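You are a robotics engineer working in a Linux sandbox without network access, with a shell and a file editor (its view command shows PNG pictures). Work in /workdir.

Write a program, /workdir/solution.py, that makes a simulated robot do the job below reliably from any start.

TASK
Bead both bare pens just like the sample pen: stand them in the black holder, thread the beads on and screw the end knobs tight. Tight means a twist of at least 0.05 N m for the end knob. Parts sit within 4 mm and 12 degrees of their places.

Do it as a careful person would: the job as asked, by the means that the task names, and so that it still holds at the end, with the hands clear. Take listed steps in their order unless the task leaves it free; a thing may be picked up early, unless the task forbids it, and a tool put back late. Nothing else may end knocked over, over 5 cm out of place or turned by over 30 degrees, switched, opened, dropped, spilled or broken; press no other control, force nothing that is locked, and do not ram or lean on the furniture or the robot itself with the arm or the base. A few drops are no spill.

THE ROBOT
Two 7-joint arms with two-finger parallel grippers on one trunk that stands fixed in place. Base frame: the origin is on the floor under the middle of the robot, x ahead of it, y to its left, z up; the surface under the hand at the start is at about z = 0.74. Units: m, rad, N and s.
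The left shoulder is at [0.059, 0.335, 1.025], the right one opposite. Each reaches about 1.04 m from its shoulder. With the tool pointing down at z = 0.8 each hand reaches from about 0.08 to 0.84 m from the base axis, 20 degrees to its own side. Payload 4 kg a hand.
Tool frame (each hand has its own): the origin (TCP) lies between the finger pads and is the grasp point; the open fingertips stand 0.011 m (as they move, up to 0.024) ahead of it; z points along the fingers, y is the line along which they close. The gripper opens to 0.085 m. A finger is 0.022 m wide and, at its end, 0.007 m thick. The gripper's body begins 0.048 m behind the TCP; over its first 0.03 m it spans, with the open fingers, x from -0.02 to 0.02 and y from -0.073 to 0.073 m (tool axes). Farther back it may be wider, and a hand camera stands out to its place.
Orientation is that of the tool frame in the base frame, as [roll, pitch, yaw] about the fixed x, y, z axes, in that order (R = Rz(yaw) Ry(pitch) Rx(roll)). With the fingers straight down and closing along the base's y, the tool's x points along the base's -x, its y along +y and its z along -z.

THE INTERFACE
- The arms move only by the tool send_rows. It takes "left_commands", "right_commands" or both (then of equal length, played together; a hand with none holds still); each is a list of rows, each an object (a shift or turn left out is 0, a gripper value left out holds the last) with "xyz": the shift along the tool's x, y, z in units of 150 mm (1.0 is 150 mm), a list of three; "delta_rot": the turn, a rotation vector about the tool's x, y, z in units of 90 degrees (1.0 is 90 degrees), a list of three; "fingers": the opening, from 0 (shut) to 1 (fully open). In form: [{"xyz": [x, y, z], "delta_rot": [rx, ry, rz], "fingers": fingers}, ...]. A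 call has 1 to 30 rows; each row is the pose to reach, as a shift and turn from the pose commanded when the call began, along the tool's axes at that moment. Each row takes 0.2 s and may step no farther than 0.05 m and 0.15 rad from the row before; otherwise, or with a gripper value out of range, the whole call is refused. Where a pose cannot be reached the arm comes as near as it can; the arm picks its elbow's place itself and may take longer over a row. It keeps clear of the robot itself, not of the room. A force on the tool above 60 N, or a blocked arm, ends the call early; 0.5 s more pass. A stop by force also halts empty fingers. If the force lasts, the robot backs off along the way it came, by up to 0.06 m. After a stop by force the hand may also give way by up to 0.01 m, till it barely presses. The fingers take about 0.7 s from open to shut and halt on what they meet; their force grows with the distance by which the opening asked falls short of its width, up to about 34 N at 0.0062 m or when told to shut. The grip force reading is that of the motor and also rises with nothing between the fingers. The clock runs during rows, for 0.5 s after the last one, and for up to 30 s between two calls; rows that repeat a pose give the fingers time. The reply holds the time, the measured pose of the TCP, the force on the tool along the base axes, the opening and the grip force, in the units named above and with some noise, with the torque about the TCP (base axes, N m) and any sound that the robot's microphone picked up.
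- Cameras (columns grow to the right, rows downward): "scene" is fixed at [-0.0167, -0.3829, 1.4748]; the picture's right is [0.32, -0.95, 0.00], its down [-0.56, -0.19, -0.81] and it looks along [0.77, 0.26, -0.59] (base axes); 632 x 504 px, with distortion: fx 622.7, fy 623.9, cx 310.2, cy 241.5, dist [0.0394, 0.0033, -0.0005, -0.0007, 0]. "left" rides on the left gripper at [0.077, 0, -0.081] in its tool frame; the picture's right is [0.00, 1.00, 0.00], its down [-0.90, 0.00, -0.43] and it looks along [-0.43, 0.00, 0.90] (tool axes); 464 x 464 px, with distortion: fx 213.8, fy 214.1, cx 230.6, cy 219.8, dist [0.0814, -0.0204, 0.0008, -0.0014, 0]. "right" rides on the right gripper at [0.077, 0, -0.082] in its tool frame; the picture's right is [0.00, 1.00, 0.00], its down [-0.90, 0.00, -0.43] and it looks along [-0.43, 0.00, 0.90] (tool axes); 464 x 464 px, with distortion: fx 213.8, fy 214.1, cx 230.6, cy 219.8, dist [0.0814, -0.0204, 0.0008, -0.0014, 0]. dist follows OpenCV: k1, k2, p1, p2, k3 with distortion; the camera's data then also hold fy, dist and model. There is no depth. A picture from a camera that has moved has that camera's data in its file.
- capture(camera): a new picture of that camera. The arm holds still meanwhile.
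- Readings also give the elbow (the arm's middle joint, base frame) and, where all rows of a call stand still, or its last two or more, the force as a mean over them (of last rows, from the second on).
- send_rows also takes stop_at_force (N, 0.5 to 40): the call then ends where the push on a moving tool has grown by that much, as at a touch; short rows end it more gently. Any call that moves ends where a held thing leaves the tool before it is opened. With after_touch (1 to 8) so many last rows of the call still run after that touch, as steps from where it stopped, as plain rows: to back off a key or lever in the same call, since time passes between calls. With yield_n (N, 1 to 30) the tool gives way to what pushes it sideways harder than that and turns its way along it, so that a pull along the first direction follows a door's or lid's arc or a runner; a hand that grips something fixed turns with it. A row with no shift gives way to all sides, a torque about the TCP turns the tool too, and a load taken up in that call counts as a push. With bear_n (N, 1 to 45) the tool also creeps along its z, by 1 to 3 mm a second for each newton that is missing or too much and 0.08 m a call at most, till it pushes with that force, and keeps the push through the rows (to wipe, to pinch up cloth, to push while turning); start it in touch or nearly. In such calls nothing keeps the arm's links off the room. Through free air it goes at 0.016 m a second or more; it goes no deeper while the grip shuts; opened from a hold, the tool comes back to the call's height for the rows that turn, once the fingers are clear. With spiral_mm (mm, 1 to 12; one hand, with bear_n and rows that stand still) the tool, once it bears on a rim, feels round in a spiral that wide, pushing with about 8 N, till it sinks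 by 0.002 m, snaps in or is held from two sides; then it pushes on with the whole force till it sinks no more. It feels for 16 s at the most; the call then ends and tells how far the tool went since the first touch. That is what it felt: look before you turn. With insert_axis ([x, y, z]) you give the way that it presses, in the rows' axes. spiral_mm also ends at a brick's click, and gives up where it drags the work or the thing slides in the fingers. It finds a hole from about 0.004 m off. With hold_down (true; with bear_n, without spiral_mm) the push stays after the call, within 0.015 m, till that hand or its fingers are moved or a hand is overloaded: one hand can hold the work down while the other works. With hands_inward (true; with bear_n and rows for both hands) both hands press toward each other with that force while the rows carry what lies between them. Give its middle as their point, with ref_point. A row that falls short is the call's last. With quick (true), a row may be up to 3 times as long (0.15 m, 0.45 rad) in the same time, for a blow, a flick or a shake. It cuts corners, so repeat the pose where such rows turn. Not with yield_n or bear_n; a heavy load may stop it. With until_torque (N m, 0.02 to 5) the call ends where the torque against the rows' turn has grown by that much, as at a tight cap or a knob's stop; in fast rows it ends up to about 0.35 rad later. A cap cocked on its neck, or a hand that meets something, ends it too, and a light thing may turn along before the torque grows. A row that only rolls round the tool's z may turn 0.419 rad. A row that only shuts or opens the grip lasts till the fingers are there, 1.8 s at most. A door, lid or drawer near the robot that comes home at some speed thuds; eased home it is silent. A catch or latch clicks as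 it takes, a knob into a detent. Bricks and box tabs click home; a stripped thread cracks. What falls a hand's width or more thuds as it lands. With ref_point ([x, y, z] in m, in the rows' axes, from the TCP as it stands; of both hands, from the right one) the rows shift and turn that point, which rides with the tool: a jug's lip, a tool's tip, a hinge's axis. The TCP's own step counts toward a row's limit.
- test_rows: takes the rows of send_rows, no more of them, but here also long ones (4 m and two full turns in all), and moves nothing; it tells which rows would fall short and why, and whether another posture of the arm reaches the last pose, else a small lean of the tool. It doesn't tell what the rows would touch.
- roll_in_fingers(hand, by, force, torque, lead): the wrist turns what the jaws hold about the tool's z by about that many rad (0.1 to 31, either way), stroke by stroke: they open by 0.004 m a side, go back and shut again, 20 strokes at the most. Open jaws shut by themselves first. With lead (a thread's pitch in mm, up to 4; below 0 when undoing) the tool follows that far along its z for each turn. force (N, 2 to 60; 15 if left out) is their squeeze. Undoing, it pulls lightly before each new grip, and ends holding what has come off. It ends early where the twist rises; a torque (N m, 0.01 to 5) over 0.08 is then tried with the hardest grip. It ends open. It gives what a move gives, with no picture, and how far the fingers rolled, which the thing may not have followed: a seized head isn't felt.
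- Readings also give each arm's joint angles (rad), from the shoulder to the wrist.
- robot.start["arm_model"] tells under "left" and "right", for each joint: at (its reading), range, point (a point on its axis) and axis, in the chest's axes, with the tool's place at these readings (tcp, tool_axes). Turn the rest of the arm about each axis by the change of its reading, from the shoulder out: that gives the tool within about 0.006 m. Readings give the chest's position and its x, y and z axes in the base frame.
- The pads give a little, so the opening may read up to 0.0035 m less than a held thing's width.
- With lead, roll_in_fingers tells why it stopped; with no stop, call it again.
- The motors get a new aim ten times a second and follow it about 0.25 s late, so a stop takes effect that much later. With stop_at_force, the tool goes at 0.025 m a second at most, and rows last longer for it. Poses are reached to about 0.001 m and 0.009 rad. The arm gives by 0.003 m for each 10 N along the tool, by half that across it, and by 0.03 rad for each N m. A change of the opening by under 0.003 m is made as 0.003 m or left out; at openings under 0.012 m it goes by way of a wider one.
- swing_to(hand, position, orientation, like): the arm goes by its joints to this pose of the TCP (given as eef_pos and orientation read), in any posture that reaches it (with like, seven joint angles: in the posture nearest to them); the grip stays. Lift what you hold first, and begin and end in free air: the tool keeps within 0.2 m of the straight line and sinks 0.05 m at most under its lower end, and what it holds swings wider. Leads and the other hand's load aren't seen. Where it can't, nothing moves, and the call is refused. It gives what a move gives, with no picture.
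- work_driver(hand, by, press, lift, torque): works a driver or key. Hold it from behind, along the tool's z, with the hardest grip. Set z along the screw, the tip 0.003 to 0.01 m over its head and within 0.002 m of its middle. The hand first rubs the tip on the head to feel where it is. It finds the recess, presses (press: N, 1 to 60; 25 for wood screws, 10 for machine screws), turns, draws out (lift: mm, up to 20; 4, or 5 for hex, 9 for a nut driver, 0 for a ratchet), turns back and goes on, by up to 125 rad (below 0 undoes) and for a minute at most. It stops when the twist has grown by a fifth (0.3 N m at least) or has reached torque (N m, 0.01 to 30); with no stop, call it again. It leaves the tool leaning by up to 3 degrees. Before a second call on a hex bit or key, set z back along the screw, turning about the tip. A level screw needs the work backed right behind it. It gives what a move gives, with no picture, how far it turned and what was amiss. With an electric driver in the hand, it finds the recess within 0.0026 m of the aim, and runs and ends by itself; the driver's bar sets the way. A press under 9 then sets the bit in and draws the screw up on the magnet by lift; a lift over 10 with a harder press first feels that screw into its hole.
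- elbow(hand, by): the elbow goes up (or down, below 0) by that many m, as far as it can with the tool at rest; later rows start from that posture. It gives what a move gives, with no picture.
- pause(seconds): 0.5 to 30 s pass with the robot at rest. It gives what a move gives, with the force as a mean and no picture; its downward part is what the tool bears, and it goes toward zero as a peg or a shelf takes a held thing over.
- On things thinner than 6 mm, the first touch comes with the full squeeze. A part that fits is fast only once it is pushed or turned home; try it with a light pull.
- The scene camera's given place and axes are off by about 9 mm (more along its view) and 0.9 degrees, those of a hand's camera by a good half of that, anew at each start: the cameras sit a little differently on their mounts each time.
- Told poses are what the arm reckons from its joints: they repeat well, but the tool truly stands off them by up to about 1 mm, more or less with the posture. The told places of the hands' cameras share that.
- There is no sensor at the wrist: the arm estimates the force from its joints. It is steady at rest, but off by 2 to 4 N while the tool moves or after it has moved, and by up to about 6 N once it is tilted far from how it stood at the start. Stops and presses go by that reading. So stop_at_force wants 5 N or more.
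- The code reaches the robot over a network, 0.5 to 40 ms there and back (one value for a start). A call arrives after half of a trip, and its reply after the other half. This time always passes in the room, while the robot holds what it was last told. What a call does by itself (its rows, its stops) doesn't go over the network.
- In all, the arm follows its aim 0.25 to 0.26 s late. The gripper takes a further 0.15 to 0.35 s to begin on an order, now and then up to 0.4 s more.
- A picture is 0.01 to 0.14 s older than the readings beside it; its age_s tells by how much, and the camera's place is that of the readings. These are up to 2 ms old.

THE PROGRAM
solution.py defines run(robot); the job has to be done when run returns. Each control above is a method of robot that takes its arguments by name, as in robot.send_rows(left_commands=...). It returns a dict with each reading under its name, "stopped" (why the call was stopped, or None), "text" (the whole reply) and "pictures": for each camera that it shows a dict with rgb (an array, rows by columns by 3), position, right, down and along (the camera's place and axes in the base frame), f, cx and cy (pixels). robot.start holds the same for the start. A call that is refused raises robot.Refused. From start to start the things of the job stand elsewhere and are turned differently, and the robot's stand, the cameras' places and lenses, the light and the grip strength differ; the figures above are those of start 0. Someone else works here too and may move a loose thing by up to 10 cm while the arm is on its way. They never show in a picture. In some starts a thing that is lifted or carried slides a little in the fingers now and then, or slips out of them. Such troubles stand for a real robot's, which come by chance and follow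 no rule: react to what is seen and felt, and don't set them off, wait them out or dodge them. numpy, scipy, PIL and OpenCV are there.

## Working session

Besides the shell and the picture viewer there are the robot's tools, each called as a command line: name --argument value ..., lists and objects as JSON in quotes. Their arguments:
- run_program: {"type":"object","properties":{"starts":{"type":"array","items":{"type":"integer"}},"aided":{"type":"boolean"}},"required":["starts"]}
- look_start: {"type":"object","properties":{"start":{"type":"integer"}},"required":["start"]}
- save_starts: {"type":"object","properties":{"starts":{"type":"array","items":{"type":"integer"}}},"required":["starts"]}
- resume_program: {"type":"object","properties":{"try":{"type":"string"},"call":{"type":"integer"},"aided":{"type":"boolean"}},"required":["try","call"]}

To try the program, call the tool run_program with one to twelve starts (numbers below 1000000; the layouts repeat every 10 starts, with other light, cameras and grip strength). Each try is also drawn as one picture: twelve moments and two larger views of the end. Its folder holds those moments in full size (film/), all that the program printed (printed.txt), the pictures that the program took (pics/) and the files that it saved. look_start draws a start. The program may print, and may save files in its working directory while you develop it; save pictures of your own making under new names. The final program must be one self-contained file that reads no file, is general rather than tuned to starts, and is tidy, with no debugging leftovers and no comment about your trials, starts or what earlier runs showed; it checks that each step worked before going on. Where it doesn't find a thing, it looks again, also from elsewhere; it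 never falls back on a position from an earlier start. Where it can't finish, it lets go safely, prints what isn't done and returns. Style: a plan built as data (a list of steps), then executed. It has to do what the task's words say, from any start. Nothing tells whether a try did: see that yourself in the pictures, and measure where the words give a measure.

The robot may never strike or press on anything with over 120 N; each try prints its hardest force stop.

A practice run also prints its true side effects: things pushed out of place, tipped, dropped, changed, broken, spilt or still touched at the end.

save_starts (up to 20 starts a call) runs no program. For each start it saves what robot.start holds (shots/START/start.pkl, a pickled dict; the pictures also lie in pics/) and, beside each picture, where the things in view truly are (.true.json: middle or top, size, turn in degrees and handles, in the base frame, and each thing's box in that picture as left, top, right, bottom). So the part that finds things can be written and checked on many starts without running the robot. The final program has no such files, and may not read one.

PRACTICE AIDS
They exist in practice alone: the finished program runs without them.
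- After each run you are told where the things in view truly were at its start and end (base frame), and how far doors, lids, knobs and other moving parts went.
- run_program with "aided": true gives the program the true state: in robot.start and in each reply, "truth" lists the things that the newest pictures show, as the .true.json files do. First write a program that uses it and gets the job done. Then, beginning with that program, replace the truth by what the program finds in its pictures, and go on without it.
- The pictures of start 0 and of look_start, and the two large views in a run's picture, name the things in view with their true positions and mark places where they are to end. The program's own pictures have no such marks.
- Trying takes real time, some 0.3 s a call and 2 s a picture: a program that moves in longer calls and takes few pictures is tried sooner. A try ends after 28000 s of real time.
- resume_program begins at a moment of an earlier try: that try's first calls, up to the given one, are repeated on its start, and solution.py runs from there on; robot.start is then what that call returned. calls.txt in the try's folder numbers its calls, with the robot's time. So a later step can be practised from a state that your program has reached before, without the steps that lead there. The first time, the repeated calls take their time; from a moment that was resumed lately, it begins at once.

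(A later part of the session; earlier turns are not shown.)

```bash
cd /workdir && ls && wc -l src/*.py dev/*.py && cat src/a_model.py
```

```text
build.sh
dev
pics
runs
shots
solution.py
src
start0
v
   289 src/a_model.py
   223 src/b_view.py
   432 src/c_find.py
   179 src/d_arm.py
   889 src/e_job.py
    62 src/f_plan.py
    50 src/z_dev.py
    48 dev/base0.py
    70 dev/base1.py
   102 dev/base2.py
    53 dev/cal1.py
     8 dev/calls.py
    39 dev/cam.py
    20 dev/e1.py
    48 dev/e10.py
    13 dev/e2.py
    22 dev/e3.py
    27 dev/e4.py
    21 dev/e5.py
    31 dev/e6.py
    26 dev/e7.py
    24 dev/e8.py
    19 dev/e9.py
    68 dev/ed1.py
   202 dev/ed2.py
    65 dev/ed3.py
    34 dev/ed4.py
   125 dev/fake.py
    19 dev/ik1.py
    12 dev/ik2.py
    38 dev/kin.py
    10 dev/mklay.py
    52 dev/off.py
    19 dev/sheet.py
     4 dev/sub.py
    11 dev/t1.py
    14 dev/t10.py
    14 dev/t11.py
    20 dev/t12.py
    11 dev/t13.py
    13 dev/t14.py
    11 dev/t15.py
    30 dev/t16.py
    12 dev/t17.py
     6 dev/t18.py
     7 dev/t19.py
    18 dev/t2.py
    21 dev/t20.py
     8 dev/t21.py
    15 dev/t22.py
    28 dev/t23.py
    20 dev/t24.py
    10 dev/t25.py
    12 dev/t26.py
    19 dev/t27.py
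    12 dev/t28.py
    12 dev/t29.py
    18 dev/t3.py
    13 dev/t30.py
    21 dev/t31.py
    27 dev/t32.py
    14 dev/t33.py
     6 dev/t34.py
    15 dev/t4.py
    13 dev/t5.py
    20 dev/t6.py
    38 dev/t7.py
    27 dev/t8.py
    50 dev/t9.py
    10 dev/x1.py
     1 dev/x2.py
  3940 total
"""Beads two bare pens like the sample pen.

The job is a list of steps (see make_plan). Every step finds what it needs in the hand cameras,
acts, checks the result and tries again where the check fails. Lengths are in metres, angles in
degrees unless a name says otherwise.
"""
import itertools
from dataclasses import dataclass, field
from functools import lru_cache

import cv2
import numpy as np
from scipy import ndimage, optimize
from scipy.spatial.transform import Rotation

MM = 0.001
UP = np.array([0.0, 0.0, 1.0])

# ---------------------------------------------------------------- shapes of the equipment
# Heights are in the base frame; outlines (x0, x1, y0, y1) are in the frame of the work board.

TABLE_Z, BOARD_Z, PLATE_Z, PEG_Z, PIN_Z = 0.740, 0.748, 0.753, 0.757, 0.763
BOARD = (-0.135, 0.135, -0.260, 0.260)
PEG_PLATES = [(-0.113, 0.037, 0.112, 0.246), (-0.113, 0.037, -0.246, -0.112)]
REST_PLATE = (-0.112, -0.022, -0.048, 0.082)
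SAMPLE_PLATE = (0.070, 0.127, 0.122, 0.220)
DARK_PLATES = PEG_PLATES + [REST_PLATE, SAMPLE_PLATE]
SIGN, SIGN_Z = (0.076, 0.088, 0.133, 0.209), 0.792
SAMPLE_STAND = (0.070, 0.125, 0.128, 0.214)
CRADLES = [(x - 0.011, x + 0.011, y - 0.004, y + 0.004) for x in (-0.094, -0.039) for y in (0.004, 0.053)]
CRADLE_Z = 0.774
PEGS = [(x, s * y) for s in (1, -1) for x in (-0.095, -0.038, 0.019) for y in (0.130, 0.179, 0.228)]
PEG_RADIUS = 6 * MM
WALL_ROOM = 0.54  # How far to the left of the board's middle the arms keep clear of the wall and its door handle.
SAMPLE = (0.105, 0.171)
SAMPLE_COLLAR_Z = 0.832

HOLDER_HALF, HOLDER_PLATE = (0.065, 0.035), 6 * MM
SOCKET_OFFSET, SOCKET_RADIUS, SOCKET_BORE, SOCKET_HEIGHT, SOCKET_DEPTH = 0.040, 0.0125, 0.0066, 0.044, 0.038

# Distances along a pen from its writing tip.
PEN_CONE, PEN_BARREL, PEN_COLLAR, PEN_LENGTH = 0.012, 0.075, 0.078, 0.150
PEN_RADIUS, ROD_RADIUS, HOLE_RADIUS = 6 * MM, 1.5 * MM, 2.25 * MM


@dataclass(frozen=True)
class Kind:
    name: str
    radius: float
    height: float


BEADS = [Kind(name, 8.9 * MM, 16 * MM) for name in ("purple bead", "teal bead", "pearl bead")]
SPACERS = [Kind(name, 7.4 * MM, 8 * MM) for name in ("gold spacer", "silver spacer")]
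PURPLE, TEAL, PEARL = BEADS
GOLD, SILVER = SPACERS
KNOB = Kind("end knob", 7.9 * MM, 16 * MM)
OTHER = Kind("other thing", 9 * MM, 16 * MM)


class Trouble(Exception):
    """Something did not work out; the step in hand may be tried again."""


# ---------------------------------------------------------------- geometry

def unit(v):
    v = np.asarray(v, float)
    return v / np.maximum(np.linalg.norm(v, axis=-1, keepdims=True), 1e-12)


def length(v):
    return np.linalg.norm(v, axis=-1)


def turn(axis, degrees):
    c, s = np.cos(np.radians(degrees)), np.sin(np.radians(degrees))
    i, j = {"x": (1, 2), "y": (2, 0), "z": (0, 1)}[axis]
    matrix = np.eye(3)
    matrix[i, i], matrix[i, j], matrix[j, i], matrix[j, j] = c, -s, s, c
    return matrix


def heading(degrees):
    a = np.radians(degrees)
    return np.stack([np.cos(a), np.sin(a), np.zeros_like(a)], -1)


def slanting(azimuth, elevation):
    return np.cos(np.radians(elevation)) * heading(azimuth) + np.sin(np.radians(elevation)) * UP


def bearing(v):
    return float(np.degrees(np.arctan2(v[1], v[0])))


def wrapped(degrees):
    return (degrees + 180) % 360 - 180


def attitude(azimuth, tilt):
    """Tool axes with the camera on the side of the azimuth and the fingers tilted toward it."""
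    return turn("z", azimuth) @ turn("y", -tilt) @ np.diag([1.0, -1.0, -1.0])


def rotvec(matrix):
    return Rotation.from_matrix(matrix).as_rotvec()


def rotation(vector):
    return Rotation.from_rotvec(vector).as_matrix()


def at_height(point, z):
    return np.array([point[0], point[1], z])


def across(direction):
    """Two unit vectors at right angles to each direction."""
    u = unit(np.cross(direction, [0.6, 0.8, 0.001]))
    return u, np.cross(unit(direction), u)


def square_grid(reach, step):
    ticks = np.arange(-round(reach / step), round(reach / step) + 1) * step
    return np.array([(x, y, 0.0) for x in ticks for y in ticks])


def climb(score, start, reach, step, rounds=3):
    """The point near start, at its height, with the best score; searched from coarse to fine."""
    best, value = np.array(start, float), 0.0
    for _ in range(rounds):
        points = best + square_grid(reach, step)
        values = score(points)
        best, value = points[np.argmax(values)], float(np.max(values))
        reach, step = step, step / 3
    return best, value


@dataclass
class Frame:
    """An upright frame that stands somewhere on the floor plan."""
    origin: np.ndarray
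    yaw: float

    def to_base(self, points):
        return np.asarray(points, float) @ turn("z", self.yaw).T + at_height(self.origin, 0)

    def to_local(self, points):
        return (np.asarray(points, float) - at_height(self.origin, 0)) @ turn("z", self.yaw)

    def prism(self, outline, top):
        x0, x1, y0, y1 = outline
        x, y, _ = self.to_base([(x0 + x1) / 2, (y0 + y1) / 2, 0])
        return (x, y, (x1 - x0) / 2, (y1 - y0) / 2, 0.0, np.radians(self.yaw), top)


def post(centre, radius, top):
    return (centre[0], centre[1], 0.0, 0.0, radius, 0.0, top)


def inside(points, outline, margin=0.0):
    x0, x1, y0, y1 = outline
    x, y = points[..., 0], points[..., 1]
    return (x > x0 - margin) & (x < x1 + margin) & (y > y0 - margin) & (y < y1 + margin)


def gaps(points, prisms):
    """Sideways and upward distance from each point (rows) to each upright prism (columns)."""
    x, y, half_x, half_y, radius, yaw, top = np.asarray(prisms).T
    dx, dy = points[:, :1] - x, points[:, 1:2] - y
    u = np.abs(dx * np.cos(yaw) + dy * np.sin(yaw)) - half_x
    v = np.abs(dy * np.cos(yaw) - dx * np.sin(yaw)) - half_y
    sideways = np.hypot(np.maximum(u, 0), np.maximum(v, 0)) + np.minimum(np.maximum(u, v), 0) - radius
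    return sideways, points[:, 2:] - top


def clearance(points, prisms):
    sideways, upward = gaps(points, prisms)
    outside = np.hypot(np.maximum(sideways, 0), np.maximum(upward, 0))
    return float(np.min(outside + np.minimum(np.maximum(sideways, upward), 0), initial=np.inf))


# ---------------------------------------------------------------- the hand and the arm

CAMERA = np.array([0.077, 0.0, -0.081])
FULL_OPENING = 0.085
PAD_HALF = 0.011
# The edges of a fully open fingertip that its camera sees against the room (tool axes, mm).
FINGER_OUTLINE = [((8.5, 44.8, 11), (8.5, 47.8, 11)), ((6, 42.8, 11.3), (-6, 42.8, 11.3)),
                  ((-11.2, 42.8, 6), (-11.2, 42.8, -14)), ((10.6, 49.4, 7), (10.6, 49.4, 1))]
SHOULDER = np.array([0.06, 0.335, 1.025])
UPPER_ARM, FOREARM, HAND = 0.4208, 0.3143, 0.3095
JOINT_LIMITS = np.degrees([3.054, 2.199, 3.054, 2.53, 3.054, 2.042, 3.054])


def fingertip(width):
    """How far the fingertips stand ahead of the TCP at this opening."""
    return float(np.interp(width, [0, 0.02, 0.035, 0.06, 0.085], [0.024, 0.0238, 0.023, 0.0187, 0.011]))


@lru_cache(maxsize=64)
def hand_solids(width):
    """The hand as convex solids, each given by two rectangles (half x, y0, y1, z) in tool axes."""
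    half, tip = width / 2, fingertip(width)
    elbow_y, elbow_z = 0.061 + 0.14 * width, -0.070 - 0.25 * width
    finger = [((PAD_HALF, half, half + 0.0075, tip), (PAD_HALF, half, half + 0.0085, tip - 0.041)),
              ((0.014, half, half + 0.027, tip - 0.043), (0.015, half, half + 0.031, tip - 0.058)),
              ((0.017, half, half + 0.031, tip - 0.058), (0.019, 0.010, elbow_y, elbow_z))]
    solids = [[(sx * x, side * y, z) for x, y0, y1, z in solid for sx in (-1, 1) for y in (y0, y1)]
              for side in (-1, 1) for solid in finger]
    blocks = [(-0.020, 0.020, 0.035, -0.048, -0.100), (-0.036, 0.036, 0.036, -0.100, -0.310),
              (-0.052, -0.028, 0.016, -0.085, -0.120), (0.038, 0.094, 0.013, -0.087, -0.120),
              (0.035, 0.078, 0.046, -0.140, -0.162)]
    solids += [[(x, y, z) for z in (z0, z1) for x in (x0, x1) for y in (-y1, y1)] for x0, x1, y1, z0, z1 in blocks]
    return np.array(solids)


@lru_cache(maxsize=None)
def hand_points(width):
    """Points on the hand's skin in tool axes: close ones on the pads, sparse ones on the rest."""
    clouds = []
    for index, corners in enumerate(hand_solids(width)):
        corners = corners.reshape(2, 2, 2, 3)
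        step = 0.004 if index in (0, 3) else 0.012
        spans = [length(corners[1, 1, 1] - c) for c in (corners[0, 1, 1], corners[1, 0, 1], corners[1, 1, 0])]
        ticks = [np.linspace(0, 1, int(span / step) + 2) for span in spans]
        weights = [np.stack([1 - t, t], 1) for t in ticks]
        cloud = np.einsum("ia,jb,kc,abcd->ijkd", *weights, corners)
        skin = np.ones(cloud.shape[:3], bool)
        skin[1:-1, 1:-1, 1:-1] = False
        clouds.append(cloud[skin])
    return np.vstack([clouds[0], clouds[3]]), np.vstack([c for i, c in enumerate(clouds) if i not in (0, 3)])


def linkage(joints, side):
    """Elbow, pose of the TCP and Jacobian for joint angles in degrees; side is 1 for the left arm, -1 for the right."""
    frame, place, axes, points = np.eye(3), SHOULDER * [1, side, 1], [], []
    signs, links = (-side, 1, side, 1, side, 1, side), (0, 0, UPPER_ARM, 0, FOREARM, 0, HAND)
    for angle, name, sign, link in zip(joints, "zyzyzyz", signs, links):
        axes.append(sign * frame[:, "xyz".index(name)])
        points.append(place)
        frame = frame @ turn(name, sign * angle)
        place = place + link * frame[:, 2]
    return points[3], (place, frame @ turn("z", 180)), np.hstack([np.cross(axes, place - np.array(points)), axes]).T


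def elbow_track(joints, poses, side):
    """Where the elbow is at each pose after the first, as the arm takes the least joint motion."""
    track = []
    for a, b in zip(poses, poses[1:]):
        half_step = np.r_[b[0] - a[0], rotvec(b[1] @ a[1].T)] / 2
        for _ in range(2):
            jacobian = linkage(joints, side)[2]
            joints = joints + np.degrees(jacobian.T @ np.linalg.solve(jacobian @ jacobian.T + 1e-4 * np.eye(6), half_step))
        track.append(linkage(joints, side)[0])
    return np.array(track)


def posture(position, axes, side):
    """The easiest joint angles for a tool pose and their strain, which is over 1 near a limit."""
    shoulder = SHOULDER * [1, side, 1]
    wrist = position - HAND * axes[:, 2]
    reach, along = length(wrist - shoulder), unit(wrist - shoulder)
    best = (np.inf, None)
    if not 0.27 < reach < UPPER_ARM + FOREARM - 0.008:
        return best
    foot = (UPPER_ARM ** 2 - FOREARM ** 2 + reach ** 2) / (2 * reach)
    above = unit(UP - along * along[2])
    outward = side * np.cross(above, along)
    for swivel in np.radians([-20, 0, 15, 30, 50]):
        offset = np.sqrt(UPPER_ARM ** 2 - foot ** 2) * (np.cos(swivel) * above + np.sin(swivel) * outward)
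        upper = unit(foot * along + offset)
        q1, q2 = bearing(upper), np.degrees(np.arccos(upper[2]))
        frame = turn("z", q1) @ turn("y", q2)
        lower = unit(wrist - shoulder - UPPER_ARM * upper) @ frame
        q3, q4 = bearing(lower), np.degrees(np.arccos(np.clip(lower[2], -1, 1)))
        rest = (frame @ turn("z", q3) @ turn("y", q4)).T @ axes @ turn("z", 180)
        for sign in (1, -1):
            q5, q7 = bearing(sign * rest[:, 2]), bearing(sign * rest[2] * [-1, 1, 1])
            q6 = sign * np.degrees(np.arccos(np.clip(rest[2, 2], -1, 1)))
            q = np.array([-side * q1, q2, side * q3, q4, side * q5, q6, side * q7])
            strain = (0.5 * (swivel - 0.2) ** 2 + (q5 / 150) ** 2 + (q7 / 330) ** 2
                      + np.sum((np.maximum(np.abs(q) - JOINT_LIMITS + 17, 0) / 13) ** 2)
                      + (max(reach - 0.70, 0) / 0.03) ** 2)
            if strain < best[0]:
                best = (strain, q)
    return best
```

```bash
cd /workdir && cat src/d_arm.py && cat dev/fake.py
```

```text
# ---------------------------------------------------------------- moving the arms

ROW_SHIFT, ROW_TURN = 0.04, 0.125
TRAVEL_MARGIN = 0.018


def raised(pose, height):
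    return pose[0] + height * UP, pose[1]


def placed(points, pose):
    """Points given in tool axes, in the base frame."""
    return np.asarray(points) @ pose[1].T + pose[0]


def pose_with(point, place, axes):
    """The pose that has this point of the tool at that place."""
    return place - axes @ point, axes


def line(start, goal, step=ROW_SHIFT, pivot=np.zeros(3)):
    """Poses after start up to goal, along which the pivot goes straight."""
    a, b, swing = placed(pivot, start), placed(pivot, goal), rotvec(start[1].T @ goal[1])
    count = int(max(length(b - a) / step, length(goal[0] - start[0]) / ROW_SHIFT, length(swing) / ROW_TURN)) + 1
    return [pose_with(pivot, a + t * (b - a), start[1] @ rotation(t * swing)) for t in np.arange(1, count + 1) / count]


class Link:
    """The robot and its newest readings."""

    def __init__(self, robot):
        self.robot, self.readings = robot, dict(robot.start)

    def call(self, control, **arguments):
        try:
            reply = getattr(self.robot, control)(**arguments)
        except self.robot.Refused as refusal:
            raise Trouble(f"{control} was refused: {refusal}")
        self.readings.update(reply)
        return reply


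class Arm:
    def __init__(self, link, name, side):
        self.link, self.name, self.side = link, name, side
        self.mount, self.white = np.zeros(6), np.zeros(2)
        self.load, self.put_back = np.zeros((0, 3)), None
        self.wall, self.lag = 0.45, np.zeros(3)

    def reading(self, name):
        return np.array(self.link.readings[f"{self.name}_{name}"])

    @property
    def pose(self):
        return self.reading("eef_pos"), Rotation.from_euler("xyz", self.reading("orientation")).as_matrix()

    @property
    def width(self):
        return float(self.reading("width"))

    @property
    def joints(self):
        return np.degrees(self.reading("joint angles"))

    def view(self, picture):
        return View(picture, self.pose, self.width, self.mount, self.white)

    def look(self):
        return self.view(self.link.call("capture", camera=self.name)["pictures"][self.name])

    def beyond_wall(self, pose):
        return placed(hand_solids(FULL_OPENING).reshape(-1, 3), pose)[:, 1].max() + 0.01 - self.wall

    def strain(self, *poses):
        strain = max(posture(*pose, self.side)[0] for pose in poses)
        return strain if strain < 2.5 and max(map(self.beyond_wall, poses)) < 0 else np.inf

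    def rows_clear_of_wall(self, poses):
        """How many of these poses the arm can go through at once; the elbow is raised where it nears the wall."""
        if self.side < 0:
            return len(poses)
        for raise_first in (False, True):
            if raise_first:
                self.link.call("elbow", hand=self.name, by=0.3)
            spare = self.wall - 0.04 - elbow_track(self.joints, [self.pose] + poses, self.side)[:, 1]
            count = int(np.argmax(np.r_[spare, -1] < 0))
            if count:
                return count
        count = int(np.argmax(np.r_[spare, -1] < -0.03))
        if not count:
            raise Trouble(f"the {self.name} elbow would meet the wall")
        return min(count, 3)

    def send(self, poses, widths=None, **options):
        """Plays poses, with an opening for each or for all; tells whether a force ended it."""
        widths = widths if isinstance(widths, list) else [widths] * len(poses)
        position, axes = self.pose[0] + self.lag, self.pose[1]
        self.lag, short = np.zeros(3), length(poses[-1][0] - position) < 0.03
        while poses:
            count, rows = self.rows_clear_of_wall(poses[:30]), []
            for pose, width in zip(poses[:count], widths):
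                rows.append({"xyz": list((pose[0] - position) @ axes / 0.15),
                             "delta_rot": list(rotvec(axes.T @ pose[1]) / (np.pi / 2))})
                if width is not None:
                    rows[-1]["fingers"] = min(width / FULL_OPENING, 1.0)
            stopped = self.link.call("send_rows", **{f"{self.name}_commands": rows}, **options)["stopped"]
            if stopped and options and "force" in stopped:
                return True
            if stopped:
                raise Trouble(f"the {self.name} arm stopped: {stopped}")
            (position, axes), poses, widths = pose, poses[count:], widths[count:]
        if short:  # Most of what a short move misses by is play in the joints, which the next move should not chase.
            self.lag = 0.6 * (position - self.pose[0])
        return False

    def grip(self, width):
        self.send([(self.pose[0] + self.lag, self.pose[1])], width)
        return self.width

    def release(self, width):
        self.load, self.put_back = np.zeros((0, 3)), None
        self.grip(width)

    def move(self, goal, step=ROW_SHIFT, pivot=np.zeros(3), rest=0):
        self.send(line(self.pose, goal, step, pivot) + [goal] * rest)

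    def feel(self, goal, step=5 * MM, force=7):
        """Goes straight toward goal till it touches something; tells whether it did."""
        return self.send(line(self.pose, goal, step), stop_at_force=force) or length(self.pose[0] - goal[0]) > 2.5 * MM

    def settle(self, goal, pivot, tolerance=0.6 * MM):
        for _ in range(2):
            if length(placed(pivot, self.pose) - placed(pivot, goal)) < tolerance:
                break
            self.move(goal, rest=1)

    def way_to(self, goal):
        """Poses from here to goal: straight for a small turn, else as the joints would go."""
        start = self.pose
        if length(rotvec(start[1].T @ goal[1])) < 0.6:
            return [start] + line(start, goal)
        first, last = self.joints, posture(*goal, self.side)[1]
        if last is None:
            raise Trouble(f"the {self.name} arm cannot reach that far")
        shares = np.linspace(0, 1, 150)
        model = [linkage(first + t * (last - first), self.side)[1] for t in shares]
        shift, swing = start[0] - model[0][0], rotvec(model[0][1].T @ start[1])
        way = [start]
        for t, (position, axes) in zip(shares, model):
            position = position + (1 - t) * shift
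            position[2] = start[0][2] + t * (goal[0][2] - start[0][2])
            pose = position, axes @ rotation((1 - t) * swing)
            position[1] -= max(self.beyond_wall(pose), 0) * min(10 * t, 1)
            if length(pose[0] - way[-1][0]) > 0.8 * ROW_SHIFT or length(rotvec(way[-1][1].T @ pose[1])) > 0.8 * ROW_TURN:
                way.append(pose)
        return way + [goal]

    def travel(self, goal, obstacles, width=None):
        """Goes to goal over the obstacles, leaving and arriving straight up and down where it is tight."""
        way = self.way_to(goal)
        widths = {round(self.width, 3), round(width or self.width, 3)}
        skin = np.vstack([cloud[::3] for w in widths for cloud in hand_points(w)] + [self.load])
        heights = []
        for pose in way:
            sideways, upward = gaps(placed(skin, pose), obstacles)
            heights.append(pose[0][2] + max(0, TRAVEL_MARGIN - upward[sideways < TRAVEL_MARGIN].min()))
        lifted = np.array([h > pose[0][2] for h, pose in zip(heights, way)])
        heights = np.maximum(heights, ndimage.maximum_filter1d(heights * lifted, 3))
        heights = np.minimum(np.maximum.accumulate(heights), np.maximum.accumulate(heights[::-1])[::-1])
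        high = [(at_height(position, z), axes) for (position, axes), z in zip(way, heights)]
        rise = line(way[0], high[0], 0.025) + [high[0]] if high[0][0][2] > way[0][0][2] + MM else []
        cruise = [pose for a, b in zip(high, high[1:]) for pose in line(a, b)]
        descent = [high[-1]] * 2 + line(high[-1], goal, 0.025) if high[-1][0][2] > goal[0][2] + MM else []
        rest = cruise + descent + [goal] * 2
        self.send(rise + rest, [None] * len(rise) + [width] * len(rest))
        if length(self.pose[0] - goal[0]) > 5 * MM or length(rotvec(self.pose[1].T @ goal[1])) > 0.05:
            raise Trouble(f"the {self.name} arm fell short of its goal")

"""kinematics-only robot: python3 dev/fake.py seed0 seed1 [v]"""
import os; os.environ['OMP_NUM_THREADS']=os.environ['OPENBLAS_NUM_THREADS']='1'
exec(open('/workdir/dev/off.py').read())
import traceback
cv2.setNumThreads(0)
LAY=pickle.load(open('/workdir/dev/layouts.pkl','rb')); VERB=len(sys.argv)>3
def note(*a):
    if a[0]=='TROUBLE': W.ev.append(f"T[{a[1]} @{'/'.join(l.split(' in ')[-1] for l in a[2].split(chr(10)) if l.startswith('  File'))[15:]}]")
    elif VERB: print(round(W.t),*a)
def swivel(q,side):
    e,(p,R),_=linkage(q,side); sh=SHOULDER*[1,side,1]; al=unit(p-HAND*R[:,2]-sh); ab=unit(UP-al*al[2]); out=side*np.cross(ab,al)
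    return np.degrees(np.arctan2((e-sh)@out,(e-sh)@ab))
def ik(q,pose,side):
    p,R=linkage(q,side)[1]
    for share in (.34,.5,1,1,1):
        _,(p,R),J=linkage(q,side); e=np.r_[pose[0]-p,rotvec(pose[1]@R.T)]*share
        for _ in range(2):
            d=np.degrees(J.T@np.linalg.solve(J@J.T+1e-4*np.eye(6),e)); over=np.abs(q+d)>JOINT_LIMITS
            if not over.any(): break
            J=J*~over
        q=np.clip(q+d*min(1,25/max(np.abs(d).max(),1e-9)),-JOINT_LIMITS,JOINT_LIMITS)
    return q
class W: pass
def where():
    f=sys._getframe(1); n=[]
    while f:
        if f.f_code.co_filename.endswith('e_job.py') and f.f_code.co_name[0]!='<': n.append(f.f_code.co_name)
        f=f.f_back
    return '/'.join(n[::-1][-4:])
class Fake:
    Refused=KeyError
    def __init__(s,lay): s.q={h:q.copy() for h,q in lay['q'].items()}; s.w={'left':.085,'right':.085}; s.lay=lay; s.bad={'left':False,'right':False}; s.start=s.rep()
    def rep(s):
        r={'stopped':None,'text':'','clock':W.t}
        for h,side in (('left',1),('right',-1)):
            p,R=linkage(s.q[h],side)[1]; r.update({h+'_eef_pos':p,h+'_orientation':Rotation.from_matrix(R).as_euler('xyz'),h+'_width':s.w[h],h+'_joint angles':np.radians(s.q[h]),h+'_ft_force':np.zeros(3)})
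        return r
    def watch(s,h,side):
        q=s.q[h]; e=linkage(q,side)[0]; b=abs(q[4])>115 or abs(swivel(q,side))>95
        if b and not s.bad[h]: W.ev.append(f'flip[{h[0]} {np.round(q).astype(int).tolist()} {where()}]')
        s.bad[h]=b; W.ey=max(W.ey,e[1]-W.board.origin[1]); W.ez=min(W.ez,e[2])
    def send_rows(s,left_commands=None,right_commands=None,**k):
        h,side,rows=('left',1,left_commands) if left_commands else ('right',-1,right_commands)
        p,R=linkage(s.q[h],side)[1]; last=(p,R); short=0; assert len(rows)<=30
        for w in rows:
            pose=(p+R@np.array(w['xyz'])*.15,R@rotation(np.array(w['delta_rot'])*np.pi/2))
            if length(pose[0]-last[0])>.05 or length(rotvec(last[1].T@pose[1]))>.15: raise KeyError('step too long')
            last=pose; s.q[h]=ik(s.q[h],pose,side); s.watch(h,side); short=max(short,length(linkage(s.q[h],side)[1][0]-pose[0]))
            if 'fingers' in w: s.w[h]=w['fingers']*.085 or W.size
        if short>.004: W.ev.append(f'short[{h[0]} {short*1e3:.0f} {where()}]')
        W.t+=.2*len(rows)+.5; return s.rep()
    def elbow(s,hand,by):
        side=1 if hand=='left' else -1; q=s.q[hand]; pose=linkage(q,side)[1]
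        for _ in range(40):
            n=np.linalg.svd(linkage(q,side)[2])[2][-1]*4
            c=max((ik(q+d*n,pose,side) for d in (1,-1)),key=lambda c: np.sign(by)*linkage(c,side)[0][2])
            if np.sign(by)*(linkage(c,side)[0][2]-linkage(q,side)[0][2])<.0007 or np.any(np.abs(c)>JOINT_LIMITS-2): break
            q=c
        s.q[hand]=q; s.watch(hand,side); W.t+=1.2; W.elbows+=1; return s.rep()
    def capture(s,camera):
        p,R=linkage(s.q[camera],1 if camera=='left' else -1)[1]; r=s.rep(); W.pics+=1
        r['pictures']={camera:dict(s.lay['pic'],rgb=BLANK,position=p+R@CAMERA,right=R[:,1],down=R@[-.9,0,-.43],along=R@[-.43,0,.9])}; return r
BLANK=np.zeros((464,464,3),np.uint8); View.edge_tensor=lambda s: None
def find_board(v): return W.board,1
def calibrate(v,b): return b,np.zeros((2,6))
def white_balance(*a): return 0
def find_sockets(v,b): return W.sockets.copy() if W.job.sockets is None else W.job.sockets.copy()
def find_lying_pens(v,b): return [PenPose(p.tip,p.axis) for p in W.pens[sum(p.standing for p in W.job.pens):]]
def sort_parts(*a): return [Part(k,c.copy(),W.rng.random()) for k,c,ax in W.parts]
def near(c): return min(W.parts,key=lambda x: length(x[1]-c))
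def read_order(*a): return [PURPLE,SILVER,PEARL,GOLD,TEAL]
def refit_lying_pen(v,p,**k): return p,2
def refit_held_pen(v,p): return p,2
def climb(f,s,*a,**k): return np.array(s),1.
def is_there(*a): return True
def sits_on_pen(*a): return True
def hole_axis(v,k,c,**o): return near(c[0])[2],1
def part_axis(v,p): return near(p.centre)[2]
def finger_midline(v): return 0
def upright_fit(v,k,c): return -np.abs(np.arange(len(c))-len(c)//2)*1.
def shaft_edges(v,p,a,r): return 1-np.abs(np.arange(len(p))-len(p)//2)[:,None]*np.ones(p.shape[:2])*.01
def pattern_likeness(*a): return .3
FEWEST_TURNS=1
_ci,_lift,_aside,_feel,_pk=Job.close_in,Job.lift,Job.set_aside,Arm.feel,Job.put_on_knob
def ci(s,g,p,size): W.size=size-.0005; _ci(s,g,p,size)
def lift(s,part,g): x=near(part.centre); W.parts=[y for y in W.parts if y is not x]; W.held=x; _lift(s,part,g)
def aside(s,part,g,*a):
    _aside(s,part,g,*a); ax=g.arm.pose[1]@(W.held[2]@g.axes); ax=ax if part.kind is KNOB else ax*np.sign(ax[2]); W.moves+=1
    W.parts.append((part.kind,s.parts[-1].centre,UP if ax[2]>.92 else unit(ax*[1,1,0])))
def feel(s,goal,step=5*MM,force=7):
    if step==MM: W.probe+=1; goal=raised(goal,.0065 if W.probe%2 else .004)
    return _feel(s,goal,step,force)
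Job.close_in,Job.lift,Job.set_aside,Arm.feel=ci,lift,aside,feel
_scr=Job.screw_tight
def scr(s,n): W.size=.0135; _scr(s,n)
Job.screw_tight=scr
_ji=Job.__init__
def ji(s,r): _ji(s,r); W.job=s
Job.__init__=ji
NAMES={'purple rhinestone bead':PURPLE,'teal rhinestone bead':TEAL,'pearl bead':PEARL,'gold spacer':GOLD,'silver spacer':SILVER,'end knob':KNOB}
def world(seed):
    lay=LAY[seed%10]; rng=W.rng=np.random.default_rng(seed); W.board=Frame(*lay['board']); W.parts=[]; W.pens=[]
    W.t=W.ey=W.pics=W.elbows=W.probe=W.moves=0; W.ez=9; W.ev=[]
    for t in lay['truth']:
        c=np.array(t['centre'])
        if t['name']=='pen holder': W.sockets=np.array([at_height(c+s*.04*heading(t['yaw']),.792) for s in (-1,1)])
        elif t['name']=='bare pen': a=heading(W.board.yaw+90); W.pens.append(PenPose(c+.075*a,-a))
        elif (t['name'] in NAMES or t['name'].endswith('bead')) and c[2]<.78:
            W.parts.append((NAMES.get(t['name'],OTHER),c,heading(rng.uniform(0,360)) if 20<t['tilt']<160 else UP))
    if seed>=10:
        j=Job(Fake(lay)); j.board=W.board; j.sockets=W.sockets; j.lying_pens=W.pens
        for i in rng.choice([i for i,p in enumerate(W.parts) if p[0] is not OTHER],4,replace=False):
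            k,c,_=W.parts[i]; j.parts=[Part(a,b,1) for n,(a,b,_) in enumerate(W.parts) if n!=i]
            for _ in range(50):
                d=c+rng.uniform(0,.1)*heading(rng.uniform(0,360)); z=ground(W.board,d); d=at_height(d,z+k.height/2)
                if d[0]>.48 and clearance(at_height(d,z)[None],j.things()+[f for f in j.floors() if f[-1]>z+MM])>k.radius:
                    W.parts[i]=(k,d,heading(rng.uniform(0,360)) if k not in SPACERS and rng.random()<.6 else UP); break
    return lay
import io,contextlib
if __name__=='__main__':
  for seed in range(int(sys.argv[1]),int(sys.argv[2])):
    t0=time.time(); lay=world(seed); TRIES=3; o=io.StringIO()
    with contextlib.redirect_stdout(sys.stdout if VERB else o): run(Fake(lay))
    last=o.getvalue().strip().split('\n')[-1]
    print(seed,'OK' if last.startswith('Both') else 'FAIL '+last[10:40],f't={W.t:.0f} pics={W.pics} re={W.moves} elb={W.elbows} ey={W.ey:.2f} ez={W.ez:.2f} cpu={time.time()-t0:.0f}',*list(dict.fromkeys(W.ev))[:5],flush=True)
```

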